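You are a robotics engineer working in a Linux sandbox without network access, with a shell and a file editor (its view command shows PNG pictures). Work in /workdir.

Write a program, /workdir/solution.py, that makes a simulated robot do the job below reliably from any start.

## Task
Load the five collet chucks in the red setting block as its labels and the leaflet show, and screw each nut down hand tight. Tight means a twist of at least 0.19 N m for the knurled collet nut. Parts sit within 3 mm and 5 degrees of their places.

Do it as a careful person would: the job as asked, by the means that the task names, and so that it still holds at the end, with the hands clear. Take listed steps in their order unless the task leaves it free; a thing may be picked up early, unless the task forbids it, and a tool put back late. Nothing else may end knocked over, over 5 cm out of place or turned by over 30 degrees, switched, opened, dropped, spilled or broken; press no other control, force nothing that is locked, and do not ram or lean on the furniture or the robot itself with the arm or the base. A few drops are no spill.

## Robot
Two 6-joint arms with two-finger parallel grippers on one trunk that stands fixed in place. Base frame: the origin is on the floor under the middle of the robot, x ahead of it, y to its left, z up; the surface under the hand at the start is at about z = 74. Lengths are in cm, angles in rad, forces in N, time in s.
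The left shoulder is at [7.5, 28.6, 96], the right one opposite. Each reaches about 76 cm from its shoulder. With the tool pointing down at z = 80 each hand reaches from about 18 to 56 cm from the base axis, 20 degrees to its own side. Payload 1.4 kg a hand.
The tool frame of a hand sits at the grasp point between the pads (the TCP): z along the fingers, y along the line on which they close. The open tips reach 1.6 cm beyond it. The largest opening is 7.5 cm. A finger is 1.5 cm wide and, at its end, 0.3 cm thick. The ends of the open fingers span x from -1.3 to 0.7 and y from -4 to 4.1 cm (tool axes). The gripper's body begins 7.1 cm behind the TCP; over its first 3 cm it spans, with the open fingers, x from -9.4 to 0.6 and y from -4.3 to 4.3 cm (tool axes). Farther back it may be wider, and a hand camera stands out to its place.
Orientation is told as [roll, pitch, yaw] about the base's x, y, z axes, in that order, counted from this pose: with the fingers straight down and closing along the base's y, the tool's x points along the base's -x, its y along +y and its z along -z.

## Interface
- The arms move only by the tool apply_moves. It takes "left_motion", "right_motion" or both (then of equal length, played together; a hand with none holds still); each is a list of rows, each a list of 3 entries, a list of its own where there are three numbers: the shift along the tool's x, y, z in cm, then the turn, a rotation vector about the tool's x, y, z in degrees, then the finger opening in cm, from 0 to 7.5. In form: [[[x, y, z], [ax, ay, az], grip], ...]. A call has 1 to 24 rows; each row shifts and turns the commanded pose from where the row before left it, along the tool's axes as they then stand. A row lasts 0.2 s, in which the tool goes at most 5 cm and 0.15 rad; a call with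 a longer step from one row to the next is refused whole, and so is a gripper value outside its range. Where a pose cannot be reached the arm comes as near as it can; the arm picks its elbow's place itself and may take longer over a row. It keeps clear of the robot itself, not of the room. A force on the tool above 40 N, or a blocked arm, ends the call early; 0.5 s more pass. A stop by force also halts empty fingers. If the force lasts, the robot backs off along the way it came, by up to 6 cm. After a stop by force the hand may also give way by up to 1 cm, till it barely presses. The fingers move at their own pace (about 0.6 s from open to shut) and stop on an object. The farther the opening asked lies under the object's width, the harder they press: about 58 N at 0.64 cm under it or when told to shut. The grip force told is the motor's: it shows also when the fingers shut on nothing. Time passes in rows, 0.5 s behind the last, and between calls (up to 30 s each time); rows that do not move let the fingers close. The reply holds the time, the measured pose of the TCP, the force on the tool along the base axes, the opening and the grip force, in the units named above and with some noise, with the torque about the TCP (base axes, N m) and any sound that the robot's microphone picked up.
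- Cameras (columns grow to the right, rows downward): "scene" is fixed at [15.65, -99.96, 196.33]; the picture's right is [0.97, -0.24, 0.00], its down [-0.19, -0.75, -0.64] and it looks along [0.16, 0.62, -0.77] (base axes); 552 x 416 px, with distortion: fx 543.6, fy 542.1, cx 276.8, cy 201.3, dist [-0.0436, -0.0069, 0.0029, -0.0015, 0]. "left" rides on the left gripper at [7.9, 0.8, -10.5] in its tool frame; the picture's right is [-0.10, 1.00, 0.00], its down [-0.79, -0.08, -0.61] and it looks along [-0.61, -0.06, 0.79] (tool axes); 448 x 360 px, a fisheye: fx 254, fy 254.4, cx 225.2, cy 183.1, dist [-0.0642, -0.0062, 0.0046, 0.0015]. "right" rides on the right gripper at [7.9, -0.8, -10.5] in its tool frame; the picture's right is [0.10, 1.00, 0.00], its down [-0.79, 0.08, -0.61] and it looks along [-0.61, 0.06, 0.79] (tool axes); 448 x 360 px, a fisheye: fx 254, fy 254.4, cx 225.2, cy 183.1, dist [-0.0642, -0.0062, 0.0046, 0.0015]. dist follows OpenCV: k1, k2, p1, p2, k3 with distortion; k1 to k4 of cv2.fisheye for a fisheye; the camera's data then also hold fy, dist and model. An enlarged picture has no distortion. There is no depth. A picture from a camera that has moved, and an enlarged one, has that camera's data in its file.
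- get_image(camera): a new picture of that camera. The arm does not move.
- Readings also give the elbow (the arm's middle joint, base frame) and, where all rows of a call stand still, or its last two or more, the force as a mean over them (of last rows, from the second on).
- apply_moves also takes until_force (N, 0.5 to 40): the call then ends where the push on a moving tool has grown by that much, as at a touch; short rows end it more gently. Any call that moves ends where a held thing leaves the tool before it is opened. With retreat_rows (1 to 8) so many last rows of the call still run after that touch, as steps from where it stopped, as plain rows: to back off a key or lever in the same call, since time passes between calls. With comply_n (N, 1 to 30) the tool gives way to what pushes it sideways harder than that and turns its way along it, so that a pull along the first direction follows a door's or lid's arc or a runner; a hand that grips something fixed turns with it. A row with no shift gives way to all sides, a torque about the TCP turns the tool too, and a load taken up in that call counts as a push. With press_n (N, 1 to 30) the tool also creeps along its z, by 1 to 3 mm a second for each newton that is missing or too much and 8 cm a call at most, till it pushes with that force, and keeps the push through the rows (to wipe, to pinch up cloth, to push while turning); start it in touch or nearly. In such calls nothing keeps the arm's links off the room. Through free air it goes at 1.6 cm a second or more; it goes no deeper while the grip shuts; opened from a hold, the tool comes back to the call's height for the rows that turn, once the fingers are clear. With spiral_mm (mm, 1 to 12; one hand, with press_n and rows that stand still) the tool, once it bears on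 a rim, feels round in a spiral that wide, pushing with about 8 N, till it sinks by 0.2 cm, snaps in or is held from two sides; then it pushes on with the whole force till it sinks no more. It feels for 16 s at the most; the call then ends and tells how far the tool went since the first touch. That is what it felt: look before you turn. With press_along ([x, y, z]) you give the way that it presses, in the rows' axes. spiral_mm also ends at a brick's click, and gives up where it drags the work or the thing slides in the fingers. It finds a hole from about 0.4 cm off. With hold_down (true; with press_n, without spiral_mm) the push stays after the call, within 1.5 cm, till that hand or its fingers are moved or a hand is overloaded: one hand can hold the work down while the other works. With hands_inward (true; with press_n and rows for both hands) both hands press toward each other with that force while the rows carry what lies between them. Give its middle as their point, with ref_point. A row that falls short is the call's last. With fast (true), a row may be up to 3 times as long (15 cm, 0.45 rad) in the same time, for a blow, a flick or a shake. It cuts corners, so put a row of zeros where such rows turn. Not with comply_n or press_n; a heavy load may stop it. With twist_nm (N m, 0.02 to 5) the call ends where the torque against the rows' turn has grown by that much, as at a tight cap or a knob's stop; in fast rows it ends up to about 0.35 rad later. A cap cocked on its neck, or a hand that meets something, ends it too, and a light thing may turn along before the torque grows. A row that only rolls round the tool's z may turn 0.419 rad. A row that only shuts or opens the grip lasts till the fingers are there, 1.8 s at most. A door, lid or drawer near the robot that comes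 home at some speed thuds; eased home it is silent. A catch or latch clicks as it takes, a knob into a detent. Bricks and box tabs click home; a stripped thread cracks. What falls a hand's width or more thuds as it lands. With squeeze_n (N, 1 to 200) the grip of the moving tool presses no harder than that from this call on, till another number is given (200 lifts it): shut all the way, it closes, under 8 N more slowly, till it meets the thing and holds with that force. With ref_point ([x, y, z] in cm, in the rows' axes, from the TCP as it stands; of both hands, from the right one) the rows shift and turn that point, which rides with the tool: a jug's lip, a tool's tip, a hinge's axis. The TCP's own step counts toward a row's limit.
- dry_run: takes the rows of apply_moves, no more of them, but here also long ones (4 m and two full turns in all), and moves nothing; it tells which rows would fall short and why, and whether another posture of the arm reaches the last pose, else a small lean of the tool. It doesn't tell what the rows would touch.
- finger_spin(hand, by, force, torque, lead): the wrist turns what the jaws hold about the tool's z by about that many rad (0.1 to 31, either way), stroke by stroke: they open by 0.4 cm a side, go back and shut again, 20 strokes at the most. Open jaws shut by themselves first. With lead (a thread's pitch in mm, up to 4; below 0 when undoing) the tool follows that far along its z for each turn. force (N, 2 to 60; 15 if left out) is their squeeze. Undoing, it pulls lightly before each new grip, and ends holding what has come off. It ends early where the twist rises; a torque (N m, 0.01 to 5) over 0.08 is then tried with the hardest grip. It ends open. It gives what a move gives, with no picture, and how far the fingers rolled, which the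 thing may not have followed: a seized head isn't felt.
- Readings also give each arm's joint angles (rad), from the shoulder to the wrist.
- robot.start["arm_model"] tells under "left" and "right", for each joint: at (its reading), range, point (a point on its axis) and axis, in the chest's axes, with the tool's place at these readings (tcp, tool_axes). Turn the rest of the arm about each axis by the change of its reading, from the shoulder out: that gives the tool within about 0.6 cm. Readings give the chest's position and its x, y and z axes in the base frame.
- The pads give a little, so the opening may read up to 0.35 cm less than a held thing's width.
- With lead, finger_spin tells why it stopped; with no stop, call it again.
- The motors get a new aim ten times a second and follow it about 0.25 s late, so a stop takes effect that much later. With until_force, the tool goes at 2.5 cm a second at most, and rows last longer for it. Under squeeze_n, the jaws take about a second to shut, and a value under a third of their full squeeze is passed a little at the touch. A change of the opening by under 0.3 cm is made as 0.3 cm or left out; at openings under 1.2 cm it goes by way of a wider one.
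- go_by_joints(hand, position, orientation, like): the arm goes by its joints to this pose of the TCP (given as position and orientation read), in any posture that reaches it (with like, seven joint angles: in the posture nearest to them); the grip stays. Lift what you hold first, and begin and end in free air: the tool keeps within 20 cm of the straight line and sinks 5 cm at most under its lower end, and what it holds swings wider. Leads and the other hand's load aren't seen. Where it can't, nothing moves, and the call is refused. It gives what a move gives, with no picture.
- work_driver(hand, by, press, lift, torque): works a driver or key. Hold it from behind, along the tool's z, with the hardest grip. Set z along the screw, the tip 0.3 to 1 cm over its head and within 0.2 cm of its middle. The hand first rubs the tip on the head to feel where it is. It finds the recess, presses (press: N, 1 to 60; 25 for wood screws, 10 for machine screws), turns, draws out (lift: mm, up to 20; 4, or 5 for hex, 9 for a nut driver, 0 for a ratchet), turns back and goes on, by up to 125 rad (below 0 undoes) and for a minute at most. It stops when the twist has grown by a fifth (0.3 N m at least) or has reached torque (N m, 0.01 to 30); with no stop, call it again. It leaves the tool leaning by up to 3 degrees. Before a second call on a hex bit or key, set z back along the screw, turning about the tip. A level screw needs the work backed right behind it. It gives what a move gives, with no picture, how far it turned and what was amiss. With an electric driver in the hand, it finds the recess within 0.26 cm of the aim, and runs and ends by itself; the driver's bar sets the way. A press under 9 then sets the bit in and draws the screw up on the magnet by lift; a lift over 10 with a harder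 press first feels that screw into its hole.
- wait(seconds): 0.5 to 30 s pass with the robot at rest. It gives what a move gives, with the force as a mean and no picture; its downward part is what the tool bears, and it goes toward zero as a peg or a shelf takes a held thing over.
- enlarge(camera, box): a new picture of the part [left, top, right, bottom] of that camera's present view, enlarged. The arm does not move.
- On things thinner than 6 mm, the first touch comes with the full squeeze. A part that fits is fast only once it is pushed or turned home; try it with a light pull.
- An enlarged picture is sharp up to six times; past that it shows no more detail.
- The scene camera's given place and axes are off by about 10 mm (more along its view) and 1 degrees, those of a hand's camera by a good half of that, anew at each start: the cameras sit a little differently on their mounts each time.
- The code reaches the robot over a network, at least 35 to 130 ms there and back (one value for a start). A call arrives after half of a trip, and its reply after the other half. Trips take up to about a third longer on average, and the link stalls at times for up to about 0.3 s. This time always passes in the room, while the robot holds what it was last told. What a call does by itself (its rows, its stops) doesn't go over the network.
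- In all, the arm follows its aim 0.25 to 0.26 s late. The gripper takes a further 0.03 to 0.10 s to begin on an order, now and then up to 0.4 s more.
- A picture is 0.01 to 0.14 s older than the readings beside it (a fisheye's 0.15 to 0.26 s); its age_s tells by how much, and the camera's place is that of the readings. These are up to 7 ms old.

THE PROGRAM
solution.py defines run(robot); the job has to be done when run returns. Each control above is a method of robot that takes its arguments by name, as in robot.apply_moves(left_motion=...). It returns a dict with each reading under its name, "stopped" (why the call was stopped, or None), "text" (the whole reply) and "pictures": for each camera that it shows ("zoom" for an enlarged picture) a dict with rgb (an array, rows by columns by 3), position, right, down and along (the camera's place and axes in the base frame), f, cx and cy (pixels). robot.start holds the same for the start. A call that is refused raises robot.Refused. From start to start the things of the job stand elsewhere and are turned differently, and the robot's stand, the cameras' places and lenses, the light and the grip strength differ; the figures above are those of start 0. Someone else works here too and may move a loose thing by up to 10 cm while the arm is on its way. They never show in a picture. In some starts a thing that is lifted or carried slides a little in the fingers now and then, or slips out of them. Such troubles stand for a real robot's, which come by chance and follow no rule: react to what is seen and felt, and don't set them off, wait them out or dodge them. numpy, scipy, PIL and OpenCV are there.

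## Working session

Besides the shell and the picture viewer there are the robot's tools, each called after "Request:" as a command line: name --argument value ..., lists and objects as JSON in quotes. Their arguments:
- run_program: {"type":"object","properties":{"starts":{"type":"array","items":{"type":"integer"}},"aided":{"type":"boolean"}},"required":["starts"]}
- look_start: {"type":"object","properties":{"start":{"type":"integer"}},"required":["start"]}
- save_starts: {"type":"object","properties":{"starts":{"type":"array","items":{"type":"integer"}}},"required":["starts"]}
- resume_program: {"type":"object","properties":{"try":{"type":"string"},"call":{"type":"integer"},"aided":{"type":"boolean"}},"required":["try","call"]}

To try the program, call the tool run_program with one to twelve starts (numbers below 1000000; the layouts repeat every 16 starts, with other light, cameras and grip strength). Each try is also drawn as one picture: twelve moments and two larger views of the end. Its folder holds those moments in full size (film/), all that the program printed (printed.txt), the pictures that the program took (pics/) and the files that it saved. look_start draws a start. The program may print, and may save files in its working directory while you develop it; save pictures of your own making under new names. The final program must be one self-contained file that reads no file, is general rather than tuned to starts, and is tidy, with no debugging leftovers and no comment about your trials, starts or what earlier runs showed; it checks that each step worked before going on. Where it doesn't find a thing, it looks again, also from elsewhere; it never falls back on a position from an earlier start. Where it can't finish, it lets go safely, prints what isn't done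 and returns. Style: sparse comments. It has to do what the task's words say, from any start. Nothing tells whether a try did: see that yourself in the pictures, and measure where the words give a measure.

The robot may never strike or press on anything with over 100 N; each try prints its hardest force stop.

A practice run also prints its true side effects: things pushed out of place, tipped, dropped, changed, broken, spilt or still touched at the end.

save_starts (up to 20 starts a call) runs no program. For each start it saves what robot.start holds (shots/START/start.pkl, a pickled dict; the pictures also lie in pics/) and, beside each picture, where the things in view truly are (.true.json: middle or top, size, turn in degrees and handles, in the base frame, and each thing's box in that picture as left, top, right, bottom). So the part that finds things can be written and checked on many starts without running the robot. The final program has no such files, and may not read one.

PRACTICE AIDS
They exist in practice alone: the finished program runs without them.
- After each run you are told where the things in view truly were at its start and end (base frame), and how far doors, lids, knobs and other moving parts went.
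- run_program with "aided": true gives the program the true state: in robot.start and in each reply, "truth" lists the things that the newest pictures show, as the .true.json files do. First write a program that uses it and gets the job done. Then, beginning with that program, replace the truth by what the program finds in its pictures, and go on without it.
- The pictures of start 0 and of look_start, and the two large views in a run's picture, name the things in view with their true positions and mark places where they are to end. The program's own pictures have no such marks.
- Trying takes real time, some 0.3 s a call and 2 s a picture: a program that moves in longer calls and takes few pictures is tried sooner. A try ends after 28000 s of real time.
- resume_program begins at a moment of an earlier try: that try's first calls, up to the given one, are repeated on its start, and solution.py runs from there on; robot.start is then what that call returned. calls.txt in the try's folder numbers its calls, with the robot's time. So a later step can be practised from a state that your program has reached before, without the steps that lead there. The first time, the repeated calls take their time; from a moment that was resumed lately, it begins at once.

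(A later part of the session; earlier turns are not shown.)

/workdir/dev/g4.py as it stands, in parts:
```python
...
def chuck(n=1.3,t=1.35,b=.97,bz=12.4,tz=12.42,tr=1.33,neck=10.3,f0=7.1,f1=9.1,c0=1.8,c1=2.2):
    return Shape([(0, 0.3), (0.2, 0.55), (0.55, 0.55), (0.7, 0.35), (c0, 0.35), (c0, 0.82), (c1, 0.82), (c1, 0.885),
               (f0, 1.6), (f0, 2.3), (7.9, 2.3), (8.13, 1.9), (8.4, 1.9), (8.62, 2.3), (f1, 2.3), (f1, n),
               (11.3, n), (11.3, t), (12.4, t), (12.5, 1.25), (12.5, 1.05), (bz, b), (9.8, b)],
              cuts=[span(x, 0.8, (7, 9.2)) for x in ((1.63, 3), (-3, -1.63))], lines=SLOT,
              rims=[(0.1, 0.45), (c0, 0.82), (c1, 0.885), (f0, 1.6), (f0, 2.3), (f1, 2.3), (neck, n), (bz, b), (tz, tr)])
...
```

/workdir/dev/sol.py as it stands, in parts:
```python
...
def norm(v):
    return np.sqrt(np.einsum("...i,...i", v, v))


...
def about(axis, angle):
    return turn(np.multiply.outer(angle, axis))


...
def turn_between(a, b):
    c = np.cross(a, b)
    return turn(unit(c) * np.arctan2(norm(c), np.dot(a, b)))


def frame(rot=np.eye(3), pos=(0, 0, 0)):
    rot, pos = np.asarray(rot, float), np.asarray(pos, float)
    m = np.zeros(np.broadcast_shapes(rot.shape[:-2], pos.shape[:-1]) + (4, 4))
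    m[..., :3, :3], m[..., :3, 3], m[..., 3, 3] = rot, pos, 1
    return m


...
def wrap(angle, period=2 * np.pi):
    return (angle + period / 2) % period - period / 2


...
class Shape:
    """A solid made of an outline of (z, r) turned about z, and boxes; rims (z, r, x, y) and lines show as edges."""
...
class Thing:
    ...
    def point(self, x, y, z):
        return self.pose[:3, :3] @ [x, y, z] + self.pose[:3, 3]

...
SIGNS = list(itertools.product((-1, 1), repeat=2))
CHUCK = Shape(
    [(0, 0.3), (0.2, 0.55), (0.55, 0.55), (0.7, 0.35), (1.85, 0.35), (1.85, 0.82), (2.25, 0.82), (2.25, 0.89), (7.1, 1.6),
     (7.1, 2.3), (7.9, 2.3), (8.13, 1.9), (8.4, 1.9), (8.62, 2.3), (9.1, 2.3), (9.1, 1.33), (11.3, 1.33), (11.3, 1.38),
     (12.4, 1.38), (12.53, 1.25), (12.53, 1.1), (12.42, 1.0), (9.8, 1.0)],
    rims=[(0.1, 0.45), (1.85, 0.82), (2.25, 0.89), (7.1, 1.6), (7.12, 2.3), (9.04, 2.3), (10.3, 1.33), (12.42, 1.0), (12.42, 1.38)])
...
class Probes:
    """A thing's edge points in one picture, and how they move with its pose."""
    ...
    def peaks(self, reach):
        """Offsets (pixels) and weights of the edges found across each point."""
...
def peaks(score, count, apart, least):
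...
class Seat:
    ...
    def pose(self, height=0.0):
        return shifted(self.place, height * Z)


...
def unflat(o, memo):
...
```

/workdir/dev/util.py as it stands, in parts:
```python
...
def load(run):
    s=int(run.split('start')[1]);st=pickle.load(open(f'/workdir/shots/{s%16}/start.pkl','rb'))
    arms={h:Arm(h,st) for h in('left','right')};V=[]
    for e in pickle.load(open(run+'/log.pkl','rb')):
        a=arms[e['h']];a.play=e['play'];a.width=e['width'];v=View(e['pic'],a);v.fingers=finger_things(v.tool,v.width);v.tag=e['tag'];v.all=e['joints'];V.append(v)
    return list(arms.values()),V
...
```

View /tmp/a.png

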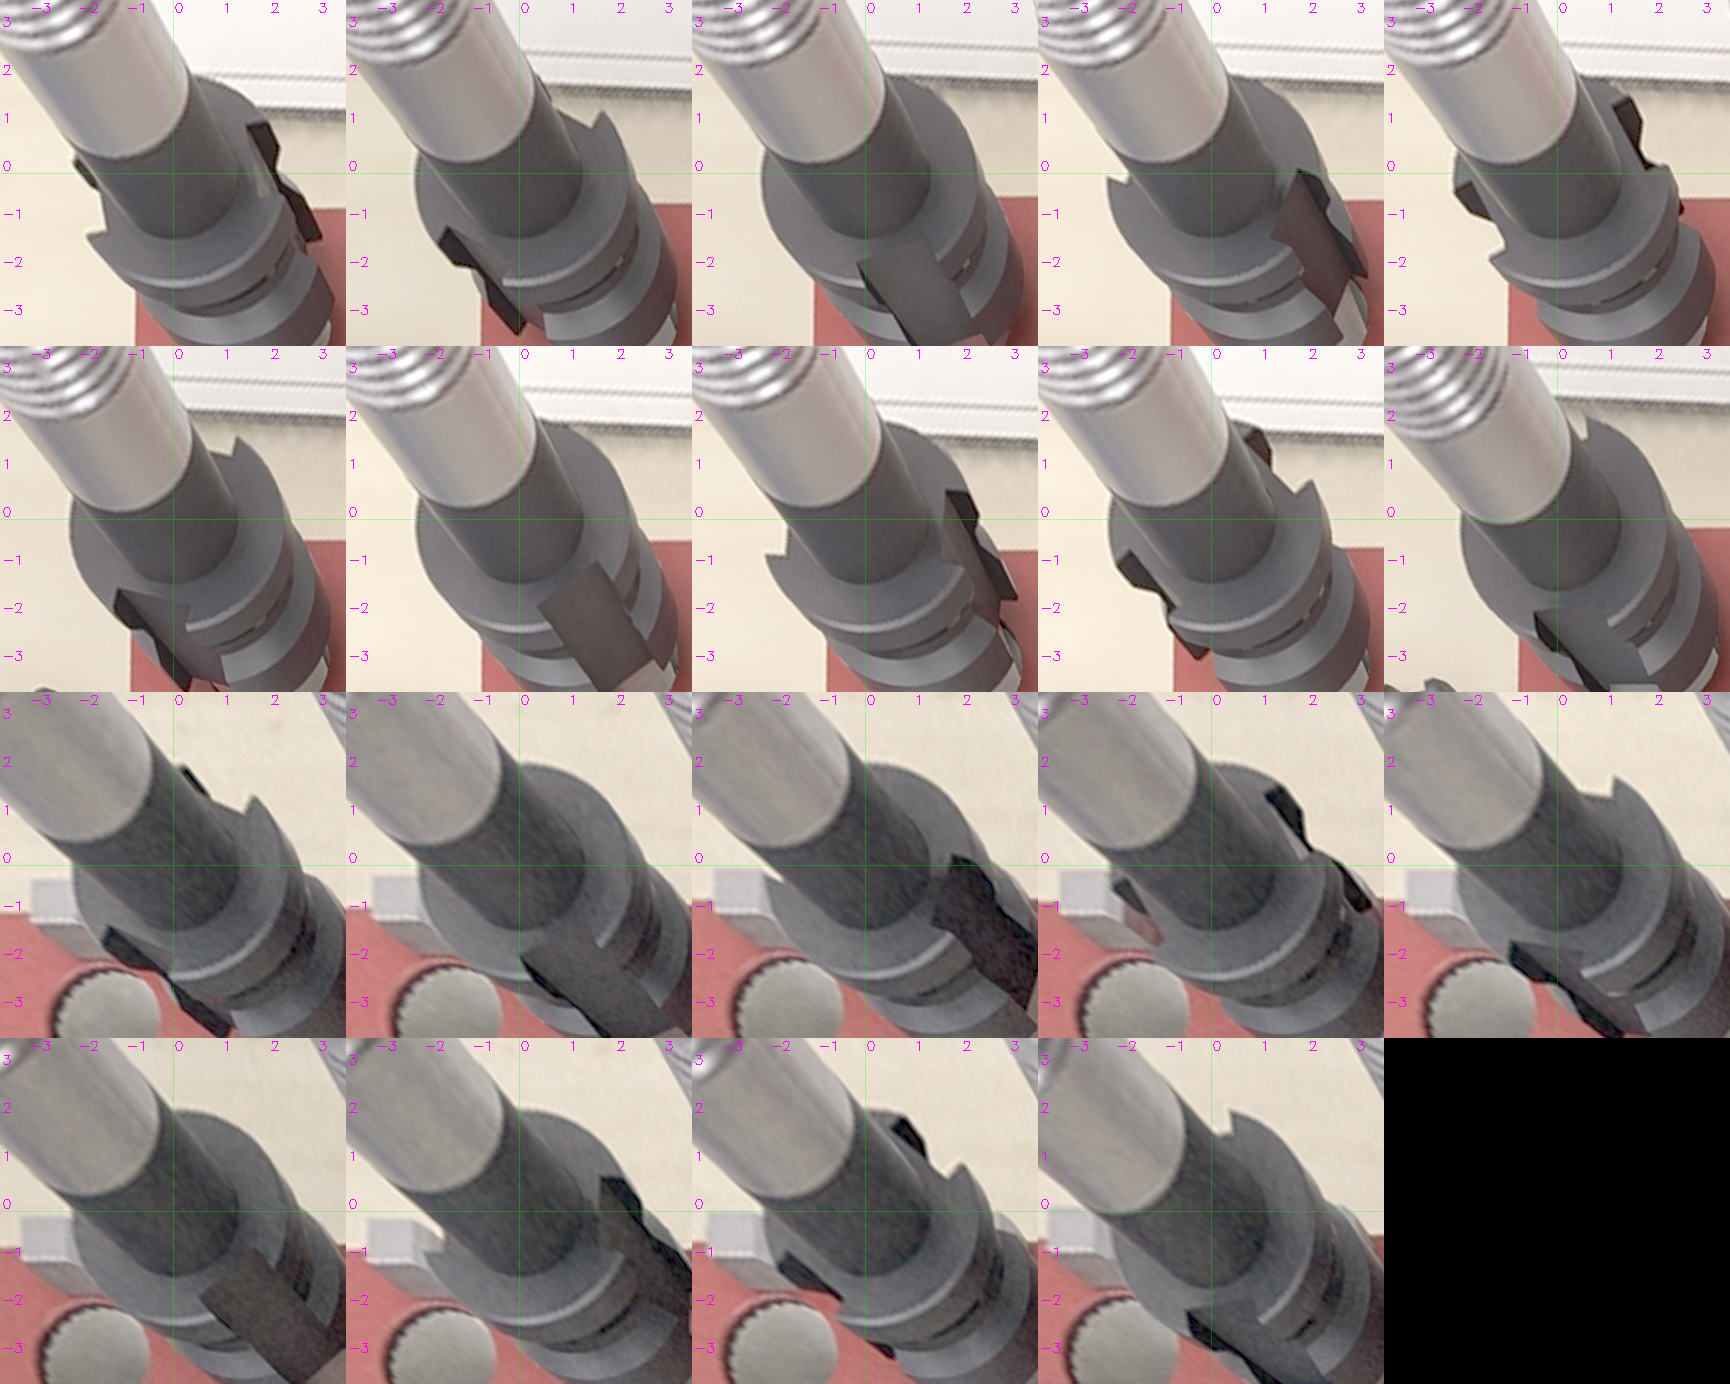

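```bash
cd /workdir/dev; cat > q.py <<'E'
from util import *
import re,time
def slotted(top=9.08,vert=True,floor=True):
    L=[((s*1.7,t*.8,top),(s*2.1,t*.8,top)) for s,t in SIGNS]
    if floor: L+=[((s*1.63,-.7,top),(s*1.63,.7,top)) for s in(-1,1)]
    if vert: L+=[((s*2.15,t*.8,a),(s*2.15,t*.8,b)) for s,t in SIGNS for a,b in((7.15,7.85),(8.65,9.05))]
    return Shape(CHUCK.outline,lines=L,flanks=[])
SH=slotted()
A=np.radians(np.arange(-90,90,3))
def scores(chuck,views,blockers,blur=.04):
    out=np.zeros((len(views),len(A),2))
    for i,a in enumerate(A):
        t=Thing('slots',SH,chuck.pose@frame(about(Z,a)))
        for k,v in enumerate(views):
            p=Probes(t,v,t.point(0,0,9),blockers,1500)
            if len(p.uv):
                o,w,_=p.peaks(.1);out[k,i]=(np.minimum((w*np.exp(-.5*(o/p.scale/.06)**2)).max(1)/.35,1).sum(),len(p.uv))
    return out
if __name__=='__main__':
  for run,ns in (('023_start83',range(8,29)),('023_start72',range(50,69))):
    for n in ns:
        f=glob.glob(f'/workdir/runs/{run}/n{n:03d}_*.pkl')[0]
        if 'locate' not in f: continue
        views,th,al=unflat(pickle.load(open(f,'rb')),{});t=time.time()
        c=th[0];blk=th[1];c.pose=frame(turn_between(Z,c.axis)@blk.pose[:3,:3],c.foot)
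        s=scores(c,views,[x for x in al if norm(x.middle-c.middle)>2])
        tot=(s[...,0]-.4*s[...,1]).sum(0);b=tot.argmax();far=abs(wrap(A-A[b],np.pi))>.3
        print(run,n,round(np.degrees(A[b])),tot[b].round(1),tot[far].max().round(1),s[:,b].ravel(),[round(np.degrees(A[(x[:,0]-.4*x[:,1]).argmax()])) for x in s],round(time.time()-t,1))
E
python3 q.py
```

```text
023_start83 8 -36 29.0 26.5 [14.8  18.   41.79 51.  ] [-75, -39] 0.5
023_start83 10 -27 34.9 17.8 [65.41 74.    7.5  21.  ] [-27, -39] 0.4
023_start83 12 18 34.4 20.2 [57.42 61.    6.59 13.  ] [18, -24] 0.4
023_start83 14 69 29.0 14.5 [42.65 43.    8.71 13.  ] [69, 69] 0.4
023_start83 16 -63 32.6 16.3 [48.59 49.   11.99 21.  ] [-63, -60] 0.4
023_start83 18 -18 46.6 13.5 [64.91 66.   16.08 20.  ] [-15, -18] 0.4
023_start83 20 36 30.4 15.2 [49.2  51.    6.35 12.  ] [36, 36] 0.4
023_start83 22 87 26.3 10.2 [39.79 44.    9.68 14.  ] [87, 87] 0.4
023_start83 24 -45 25.0 16.7 [47.39 53.    6.01 18.  ] [-45, -51] 0.4
023_start83 26 3 40.9 14.6 [64.07 66.    8.78 14.  ] [3, 3] 0.4
023_start83 28 0 22.6 12.3 [34.24 38.    8.39 12.  ] [0, -3] 0.5
023_start72 50 81 27.4 25.4 [18.54 27.   36.88 43.  ] [63, 81] 0.5
023_start72 52 24 39.6 23.7 [68.82 73.    0.    0.  ] [24, 57] 0.4
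023_start72 54 72 23.8 19.9 [43.8 47.   0.   3. ] [72, 51] 0.4
023_start72 56 -60 22.3 21.7 [42.97 47.    1.31  8.  ] [-60, -12] 0.4
023_start72 58 -12 31.2 19.5 [57.84 66.    0.15  1.  ] [-12, -24] 0.4
023_start72 60 24 27.4 23.3 [56.61 73.    0.    0.  ] [24, -33] 0.4
023_start72 62 -90 22.2 21.2 [40.23 43.    1.6   6.  ] [-90, 60] 0.4
023_start72 64 -39 24.0 22.9 [46.55 52.    1.02  7.  ] [-39, -3] 0.4
023_start72 66 9 38.4 18.6 [64.82 66.    0.    0.  ] [9, -39] 0.4
023_start72 68 0 23.1 17.6 [40.21 41.    0.12  2.  ] [0, -12] 0.5
```

```bash
cd /workdir; ls dev dev/src; wc -l dev/src/*; ls runs | tail -30
```

```text
dev:
__pycache__
build.py
calls.py
e1.py
e2.py
e3.py
e4.py
e5.py
e6.py
ed.py
fitk.py
fitk2.py
g1.py
g2.py
g3.py
g4.py
g5.py
harness.py
kin0.py
linkfit.py
m.py
mock.py
par.sh
pick_survey.py
prep.py
q.py
sfm.py
sol.py
src
st.py
t_all.py
t_cal.py
t_find.py
t_insp.py
t_plan.py
top.py
util.py
x_common.py
x_data.py
x_fine.py
x_geo.py
x_phys1.py
x_phys2.py
x_run.py
x_survey.py
x_test.py

dev/src:
00_head.py
10_arm.py
20_view.py
22_shape.py
24_parts.py
26_hand.py
30_calib.py
35_fit.py
40_find.py
44_route.py
45_plan.py
50_body.py
60_survey.py
65_hands.py
70_handle.py
80_job.py
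   127 dev/src/00_head.py
   130 dev/src/10_arm.py
    62 dev/src/20_view.py
   147 dev/src/22_shape.py
    56 dev/src/24_parts.py
    74 dev/src/26_hand.py
   192 dev/src/30_calib.py
   114 dev/src/35_fit.py
   463 dev/src/40_find.py
    85 dev/src/44_route.py
   214 dev/src/45_plan.py
    96 dev/src/50_body.py
    17 dev/src/60_survey.py
    90 dev/src/65_hands.py
   298 dev/src/70_handle.py
   355 dev/src/80_job.py
  2520 total
021_start49
021_start51
021_start53
021_start56
021_start57
021_start59
022_start62
022_start63
022_start64
022_start65
022_start66
022_start67
022_start68
022_start69
022_start71
022_start72
022_start73
022_start75
023_start68
023_start72
023_start76
023_start77
023_start78
023_start79
023_start80
023_start81
023_start82
023_start83
023_start87
023_start90
```

```bash
cd /workdir; cp -r dev/src keep/src_ctx11a; cd dev; cat src/00_head.py src/10_arm.py src/20_view.py src/22_shape.py
```

```text
"""Loads five collet chucks in the setting block: chucks, collets, cutters, then nuts. Units: cm, rad, N."""
import contextlib
import copy
import functools
import itertools
from collections import Counter
from dataclasses import dataclass

import cv2
import numpy as np
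import scipy.sparse as sparse
from scipy import ndimage
from scipy.optimize import linear_sum_assignment
from scipy.sparse.csgraph import dijkstra
from scipy.spatial import ConvexHull
from scipy.spatial.transform import Rotation

cv2.setNumThreads(1)
X, Y, Z = np.eye(3)
DOWN = np.diag([-1.0, 1.0, -1.0])


class Trouble(Exception):
    """A step did not work out."""


class NotFound(Trouble):
    """A search of the whole bench was in vain."""


class Jam(Trouble):
    """A part does not enter its seat."""


class MixUp(Trouble):
    """A part is not of the size that it was taken for."""

    def __init__(self, part):
        super().__init__(f"the {part.kind} is of another size")
        self.kind = part.kind


# ---------------------------------------------------------------- geometry

def norm(v):
    return np.sqrt(np.einsum("...i,...i", v, v))


def unit(v):
    v = np.asarray(v, float)
    return v / (norm(v)[..., None] + 1e-12)


def skew(v):
    v = np.asarray(v, float)
    k = np.zeros(v.shape[:-1] + (3, 3))
    k[..., 0, 1], k[..., 0, 2], k[..., 1, 2] = -v[..., 2], v[..., 1], -v[..., 0]
    return k - np.swapaxes(k, -1, -2)


def turn(v):
    v = np.asarray(v, float)
    a = norm(v)[..., None, None]
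    k = skew(unit(v))
    return np.eye(3) + np.sin(a) * k + (1 - np.cos(a)) * (k @ k)


def about(axis, angle):
    return turn(np.multiply.outer(angle, axis))


def turn_vector(rot):
    return Rotation.from_matrix(rot).as_rotvec()


def turn_between(a, b):
    c = np.cross(a, b)
    return turn(unit(c) * np.arctan2(norm(c), np.dot(a, b)))


def frame(rot=np.eye(3), pos=(0, 0, 0)):
    rot, pos = np.asarray(rot, float), np.asarray(pos, float)
    m = np.zeros(np.broadcast_shapes(rot.shape[:-2], pos.shape[:-1]) + (4, 4))
    m[..., :3, :3], m[..., :3, 3], m[..., 3, 3] = rot, pos, 1
    return m


def inverse(m):
    rot = np.swapaxes(m[..., :3, :3], -1, -2)
    return frame(rot, -(rot @ m[..., :3, 3:])[..., 0])


def carry(m, points):
    return np.asarray(points, float) @ np.swapaxes(m[..., :3, :3], -1, -2) + m[..., None, :3, 3]


def shifted(m, by):
    return frame(m[..., :3, :3], m[..., :3, 3] + by)


def swung(m, rot, centre):
    return frame(rot, centre - rot @ centre) @ m


def nudge(v):
    return frame(turn(v[3:]), v[:3])


def gap(a, b):
    off = inverse(a) @ b
    return np.r_[off[:3, 3], turn_vector(off[:3, :3])]


def blend(a, b, steps):
    t = np.linspace(0, 1, steps + 1)[1:, None]
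    rot = a[:3, :3] @ turn(t * turn_vector(a[:3, :3].T @ b[:3, :3]))
    return frame(rot, a[:3, 3] + t * (b[:3, 3] - a[:3, 3]))


def wrap(angle, period=2 * np.pi):
    return (angle + period / 2) % period - period / 2


def heading(v):
    return np.arctan2(v[..., 1], v[..., 0])


# ---------------------------------------------------------------- arm model

UPPER, FORE, WRIST, BEND = 26.4, 25.214, 7.407, 0.2405
TIP = np.array([4.4, 0.0, 16.62])
LOW = np.array([-2.5, -1.53, BEND + 0.2, -1.535, -1.535, -2.059])
HIGH = np.array([2.5, 2.05, 3.05, 1.535, 1.535, 2.059])
PLAY = np.radians([0.125, 0, 0, 0, 0.055, 0.027])
SAG = np.radians([0, 0.053, 0.045, 0.62, 1.15, 0])
YIELD = np.radians([0.9, 0.85, 1.03, 6.3, 6.9, 7.4])
LEAN = nudge(np.array([0, 0, 0.2, 0, -0.013, 0]))
MASSES = (1.25, 0.85, 0.45, 0.35, 0.5)


class Arm:
    """Kinematics of one arm, and what has been learnt about the errors of its readings."""

    def __init__(self, name, start):
        self.name, self.side = name, 1 if name == "left" else -1
        self.given_root = frame(pos=(6.0, 30.0 * self.side, 96.0))
        self.root = self.given_root @ LEAN
        self.offsets, self.play, self.sag = np.zeros(6), np.zeros(6), SAG.copy()
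        self.read = self.pose_in(start)
        self.given_mount = inverse(self.read) @ camera_pose(start["pictures"][name])
        self.mount, self.gains = self.given_mount.copy(), np.ones(3)
        self.joints = self.joints_read(self.read)
        self.width, self.grip = start[name + "_width"], 7.5
        self.load, self.hold, self.first_hold, self.pivot, self.slant = None, frame(), frame(), np.zeros(3), 0.0
        self.weight, self.lever = 0.0, np.zeros(3)
        self.aim = self.joints

    def pose_in(self, reply):
        rot = Rotation.from_euler("xyz", reply[self.name + "_orientation"]).as_matrix()
        return frame(rot @ DOWN, reply[self.name + "_position"])

    def chain(self, q):
        """Points on the six joints, their axes and the tool's pose."""
        q0, q1, q2, q3, q4, q5 = np.moveaxis(q, -1, 0)
        yaw = self.root[:3, :3] @ about(Z, q0)
        out, side, up = np.moveaxis(yaw, -1, 0)

        def link(pitch):
            return np.sin(pitch)[..., None] * out + np.cos(pitch)[..., None] * up

        p1 = self.root[:3, 3] + 2 * out
        p2 = p1 + UPPER * link(q1)
        p3 = p2 + FORE * link(q1 + q2 - BEND)
        p4 = p3 + WRIST * link(q1 + q2 + q3)
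        wrist = yaw @ about(Y, q1 + q2 + q3)
        rot = wrist @ about(X, -q4) @ about(Z, q5)
        points = np.stack([p1 - 2 * out, p1, p2, p3, p4, p4], -2)
        axes = np.stack([up, side, side, side, -wrist[..., 0], rot[..., 2]], -2)
        return points, axes, frame(rot, p4 + rot @ TIP)

    def forward(self, q):
        return self.chain(q)[2]

    def inverse(self, pose):
        """Joint angles for a pose, and their least distance from a limit (below 0: out of reach)."""
        pose = inverse(self.root) @ pose
        rot = pose[..., :3, :3]
        w = pose[..., :3, 3] - rot @ TIP
        q0 = heading(w)
        m = about(Z, -q0) @ rot
        q4 = np.arcsin(np.clip(m[..., 1, 2], -1, 1))
        pitch = np.arctan2(m[..., 0, 2], m[..., 2, 2]) % (2 * np.pi)
        r = norm(w[..., :2]) - 2 - WRIST * np.sin(pitch)
        z = w[..., 2] - WRIST * np.cos(pitch)
        c = (r * r + z * z - UPPER ** 2 - FORE ** 2) / (2 * UPPER * FORE)
        elbow = np.arccos(np.clip(c, -1, 1))
        q1 = np.arctan2(r, z) - np.arctan2(FORE * np.sin(elbow), UPPER + FORE * np.cos(elbow))
        q = np.stack([q0, q1, elbow + BEND, pitch - q1 - elbow - BEND, q4, np.arctan2(m[..., 1, 0], m[..., 1, 1])], -1)
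        return q, self.room(q)

    def joints_read(self, pose):
        return self.inverse(self.root @ inverse(self.given_root) @ pose)[0]

    def room(self, q):
        """The least distance from a limit; the wrist also keeps off the first joint's axis."""
        pitches = np.cumsum(q[..., 1:4], -1) - [0, BEND, 0]
        out = 2 + np.sin(pitches) @ [UPPER, FORE, WRIST]
        return np.minimum(np.minimum(q - self.offsets - LOW, HIGH + self.offsets - q).min(-1), (out - 5) / 10)

    def torques(self, q):
        p, axes, tool = self.chain(q)
        centres = [(p[..., k, :] + p[..., k + 1, :]) / 2 for k in (1, 2, 3)]
        centres += [p[..., 4, :] + d * tool[..., :3, 2] for d in (3, 8)]
        total = np.zeros(np.shape(q))
        for k, (centre, mass) in enumerate(zip(centres, MASSES)):
            moment = (np.cross(centre[..., None, :] - p, -0.0981 * mass * Z) * axes).sum(-1)
            total[..., :k + 2] += moment[..., :k + 2]
        return total

    def leverage(self, q):
        """Joint torques for each newton that hangs from the point lever of the tool."""
        p, axes, tool = self.chain(q)
        return (np.cross(carry(tool, [self.lever]) - p, -0.01 * Z) * axes).sum(-1)

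    def bias(self, q):
        return self.offsets + self.sag * (self.torques(q) + (self.weight and self.weight * self.leverage(q)))

    def follow(self, q):
        self.play = np.clip(self.play - (q - self.joints), -PLAY, PLAY)
        self.joints = q

    def true_joints(self, q=None, play=None):
        q, play = (self.joints, self.play) if q is None else (q, play)
        return q + self.bias(q) + play

    @property
    def tool(self):
        return self.forward(self.true_joints())

    def camera(self, q=None, play=None):
        return self.forward(self.true_joints(q, play)) @ self.mount

    def commands(self, q, weight, fresh):
        """Commands that take the soft joints through these true angles, and the readings that go with them.

        The weight borne changes to this one on the way. With fresh, what the last command was off by fades out.
        """
        t = np.linspace(0, 1, len(q))[:, None]
        borne = self.leverage(q) * (self.weight + t * (weight - self.weight))
        readings = q - self.offsets - self.sag * (self.torques(q) + borne) - self.play
        aims = readings - YIELD * borne
        return aims + (self.aim - aims[0]) * (1 - fresh * t), readings

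    def assume_free(self):
        self.aim = self.joints - YIELD * self.weight * self.leverage(self.joints)


# ---------------------------------------------------------------- pictures

def camera_pose(picture):
    u, _, vt = np.linalg.svd(np.array([picture["right"], picture["down"], picture["along"]], float).T)
    return frame(u @ vt, picture["position"])


def tinted(rgb, gains):
    return np.ascontiguousarray(np.clip(np.rint(rgb * gains), 0, 255), np.uint8)


class View:
    """An enlarged picture of a hand's camera, with the best known pose of that camera."""

    def __init__(self, picture, arm):
        self.rgb, self.f = tinted(picture["rgb"], arm.gains), float(picture["f"])
        self.burnt = (picture["rgb"].max(-1) > 250) & (picture["rgb"].min(-1) > 190)
        self.centre = np.array([picture["cx"], picture["cy"]], float) - 0.5
        self.size = np.array(self.rgb.shape[1::-1])
        self.arm, self.width = arm, arm.width
        self.joints = arm.joints_read(camera_pose(picture) @ inverse(arm.given_mount))
        self.play = arm.play.copy()
        self.pose = arm.camera(self.joints, self.play)
        self.fingers = finger_things(arm.tool, arm.width)

    @property
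    def eye(self):
        return self.pose[:3, 3]

    @property
    def tool(self):
        return self.pose @ inverse(self.arm.mount)

    def project(self, points):
        c = (points - self.eye) @ self.pose[:3, :3]
        return c[..., :2] / np.maximum(c[..., 2:], 0.5) * self.f + self.centre

    def inside(self, uv, border=2):
        return ((uv >= border) & (uv <= self.size - 1 - border)).all(-1)

    def own_rays(self, uv):
        d = (np.asarray(uv, float) - self.centre) / self.f
        return unit(np.concatenate([d, np.ones(d.shape[:-1] + (1,))], -1))

    def rays(self, uv):
        return self.own_rays(uv) @ self.pose[:3, :3].T


def sample(image, uv):
    flat = np.ascontiguousarray(uv, np.float32).reshape(-1, 2)
    rows = np.resize(flat, (len(flat) // 1024 + 1, 1024, 2))
    out = cv2.remap(image, rows, None, cv2.INTER_LINEAR, borderMode=cv2.BORDER_REPLICATE)
    return out.reshape(-1, *image.shape[2:])[:len(flat)].reshape(uv.shape[:-1] + image.shape[2:])


def fisheye_pixels(lens, rays):
    r = norm(rays[..., :2]) + 1e-9
    a = np.arctan2(r, rays[..., 2])
    bent = a * (1 + sum(k * a ** (2 * i + 2) for i, k in enumerate(lens["dist"])))
    return rays[..., :2] * (bent / r)[..., None] * [lens["f"], lens["fy"]] + [lens["cx"], lens["cy"]]


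# ---------------------------------------------------------------- shapes

CUBE = np.array(list(itertools.product((-1, 1), repeat=3)))


def box_distance(p, box):
    x, y, z = np.moveaxis(abs(p - box[:3]) - box[3:], -1, 0)
    return np.sqrt(np.maximum(x, 0) ** 2 + np.maximum(y, 0) ** 2 + np.maximum(z, 0) ** 2) + np.minimum(np.maximum(np.maximum(x, y), z), 0)


def span(x, y, z):
    ends = np.array([(-a, a) if np.isscalar(a) else a for a in (x, y, z)], float)
    return np.r_[ends.mean(1), np.ptp(ends, axis=1) / 2]


def loop(corners):
    return list(zip(corners, corners[1:] + corners[:1]))


def rectangle(x, y, z, middle=(0, 0), trim=0.0):
    sides = np.array(loop([(middle[0] + i * x, middle[1] + j * y, z) for i, j in ((1, 1), (-1, 1), (-1, -1), (1, -1))]))
    inward = trim * unit(sides[:, 1] - sides[:, 0])
    return list(sides + np.stack([inward, -inward], 1))


class Shape:
    """A solid made of an outline of (z, r) turned about z, and boxes; rims (z, r, x, y) and lines show as edges."""
    CELL, PAD = 0.04, 4.0

    def __init__(self, outline=(), boxes=(), rims=(), lines=(), flanks=None):
        self.outline, self.boxes = np.array(outline, float).reshape(-1, 2), list(boxes)
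        self.rims = np.array([(tuple(rim) + (0, 0))[:4] for rim in rims], float).reshape(-1, 4)
        self.lines = np.array(lines, float).reshape(-1, 2, 3)
        pairs = np.stack([self.outline[:-1], self.outline[1:]], 1)
        self.flanks = pairs[pairs[:, 1, 0] - pairs[:, 0, 0] > 0.3] if flanks is None else np.array(flanks, float)
        hull = list(self.boxes)
        if len(self.outline):
            self.length, self.radius = self.outline.max(0)
            hull.append(span(self.radius, self.radius, (0, self.length)))
            cells = np.zeros((int((self.radius + self.PAD) / self.CELL), int((self.length + 2 * self.PAD) / self.CELL)), np.uint8)
            corners = np.vstack([self.outline, self.outline[[-1, 0]] * [1, 0]]) + [self.PAD, 0]
            cv2.fillPoly(cells, [np.int32(np.round(corners / self.CELL))], 1)
            self.table = self.CELL * (ndimage.distance_transform_edt(1 - cells) - ndimage.distance_transform_edt(cells) + cells)
        hull = np.array(hull)
        self.hull = span(*np.stack([(hull[:, :3] - hull[:, 3:]).min(0), (hull[:, :3] + hull[:, 3:]).max(0)], 1))

    def distance(self, p):
        d = [box_distance(p, box) for box in self.boxes]
        if len(self.outline):
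            at = np.stack([norm(p[..., :2]), p[..., 2] + self.PAD], -1) / self.CELL
            cell = np.clip(np.rint(at), 0, np.array(self.table.shape) - 1).astype(int)
            d.append(self.table[cell[..., 0], cell[..., 1]] + self.CELL * np.maximum(norm(at - cell) - 1, 0))
        return np.min(d, axis=0)

    def edges(self, eye, spacing):
        """Points on the edges that an eye at this place sees, and the edges' directions there."""
        lines, points, ways = list(self.lines), [], []
        for (z0, r0), (z1, r1) in self.flanks:
            cosine = (r0 + (r1 - r0) / (z1 - z0) * (eye[2] - z0)) / (norm(eye[:2]) + 1e-9)
            for side in (-1, 1) if abs(cosine) < 0.8 else ():
                out = about(Z, heading(eye) + side * np.arccos(cosine))[:, 0]
                lines.append((r0 * out + z0 * Z, r1 * out + z1 * Z))
        for a, b in lines:
            count = int(norm(b - a) / spacing) + 1
            points.append(a + (np.arange(count)[:, None] + 0.5) / count * (b - a))
            ways.append(np.tile(unit(b - a), (count, 1)))
        for z, r, x, y in self.rims:
            rot = about(Z, np.linspace(0, 2 * np.pi, int(2 * np.pi * r / spacing) + 4, endpoint=False))
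            points.append(rot[..., 0] * r + [x, y, z])
            ways.append(rot[..., 1])
        points, ways = np.vstack(points), np.vstack(ways)
        sight = unit(eye - points)
        steps = np.array([0.0, 0.12, 0.25, 0.45, 0.7, 1.1, 1.6, 2.3, 3.2, 4.5, 6.0])
        depth = self.distance(points[:, None] + steps[:, None] * sight[:, None])
        seen = (depth[:, 0] < 0.12) & (depth[:, 1:].min(1) > np.minimum(depth[:, 0], 0) - 0.03)
        seen &= norm(np.cross(ways, sight)) > 0.3
        return points[seen], ways[seen]


@dataclass(eq=False)
class Thing:
    kind: str
    shape: Shape
    pose: np.ndarray
    size: int = 0
    rating: float = 0.0
    origin: object = None

    @property
    def axis(self):
        return self.pose[:3, 2]

    @property
    def middle(self):
        return self.point(*self.shape.hull[:3])

    @property
    def corners(self):
        hull = self.shape.hull
        return carry(self.pose, hull[:3] + hull[3:] * CUBE)

    @property
    def bounds(self):
        middle, half = self.middle, abs(self.pose[:3, :3]) @ self.shape.hull[3:]
        return middle - half, middle + half

    @property
    def foot(self):
        return self.pose[:3, 3]

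    @property
    def upright(self):
        return self.axis[2] > 0.9

    def point(self, x, y, z):
        return self.pose[:3, :3] @ [x, y, z] + self.pose[:3, 3]

    def at(self, pose):
        return Thing(self.kind, self.shape, pose, self.size)

    def distance(self, points):
        return self.shape.distance((points - self.pose[:3, 3]) @ self.pose[:3, :3])

    def edges(self, eye, spacing):
        points, ways = self.shape.edges((eye - self.pose[:3, 3]) @ self.pose[:3, :3], spacing)
        return carry(self.pose, points), ways @ self.pose[:3, :3].T


def hidden(points, eye, blockers):
    """Which points an eye cannot see for the things in between."""
    out = np.zeros(len(points), bool)
    for thing in blockers:
        start, end = carry(inverse(thing.pose), points), carry(inverse(thing.pose), [eye])
        hull, run = thing.shape.hull, end - start + 1e-9
        cross = (np.stack([hull[:3] - hull[3:], hull[:3] + hull[3:]])[:, None] - start) / run
        near, far = np.maximum(cross.min(0).max(1), 0.15 / norm(run)), np.minimum(cross.max(0).min(1), 1)
        todo = np.nonzero(~out & (near < far))[0]
        for _ in range(14):
            if not len(todo):
                break
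            room = thing.shape.distance(start[todo] + near[todo, None] * run[todo])
            out[todo[room < 0.02]] = True
            near[todo] += np.maximum(room, 0.12) / norm(run[todo])
            todo = todo[(room >= 0.02) & (near[todo] < far[todo])]
    return out
```

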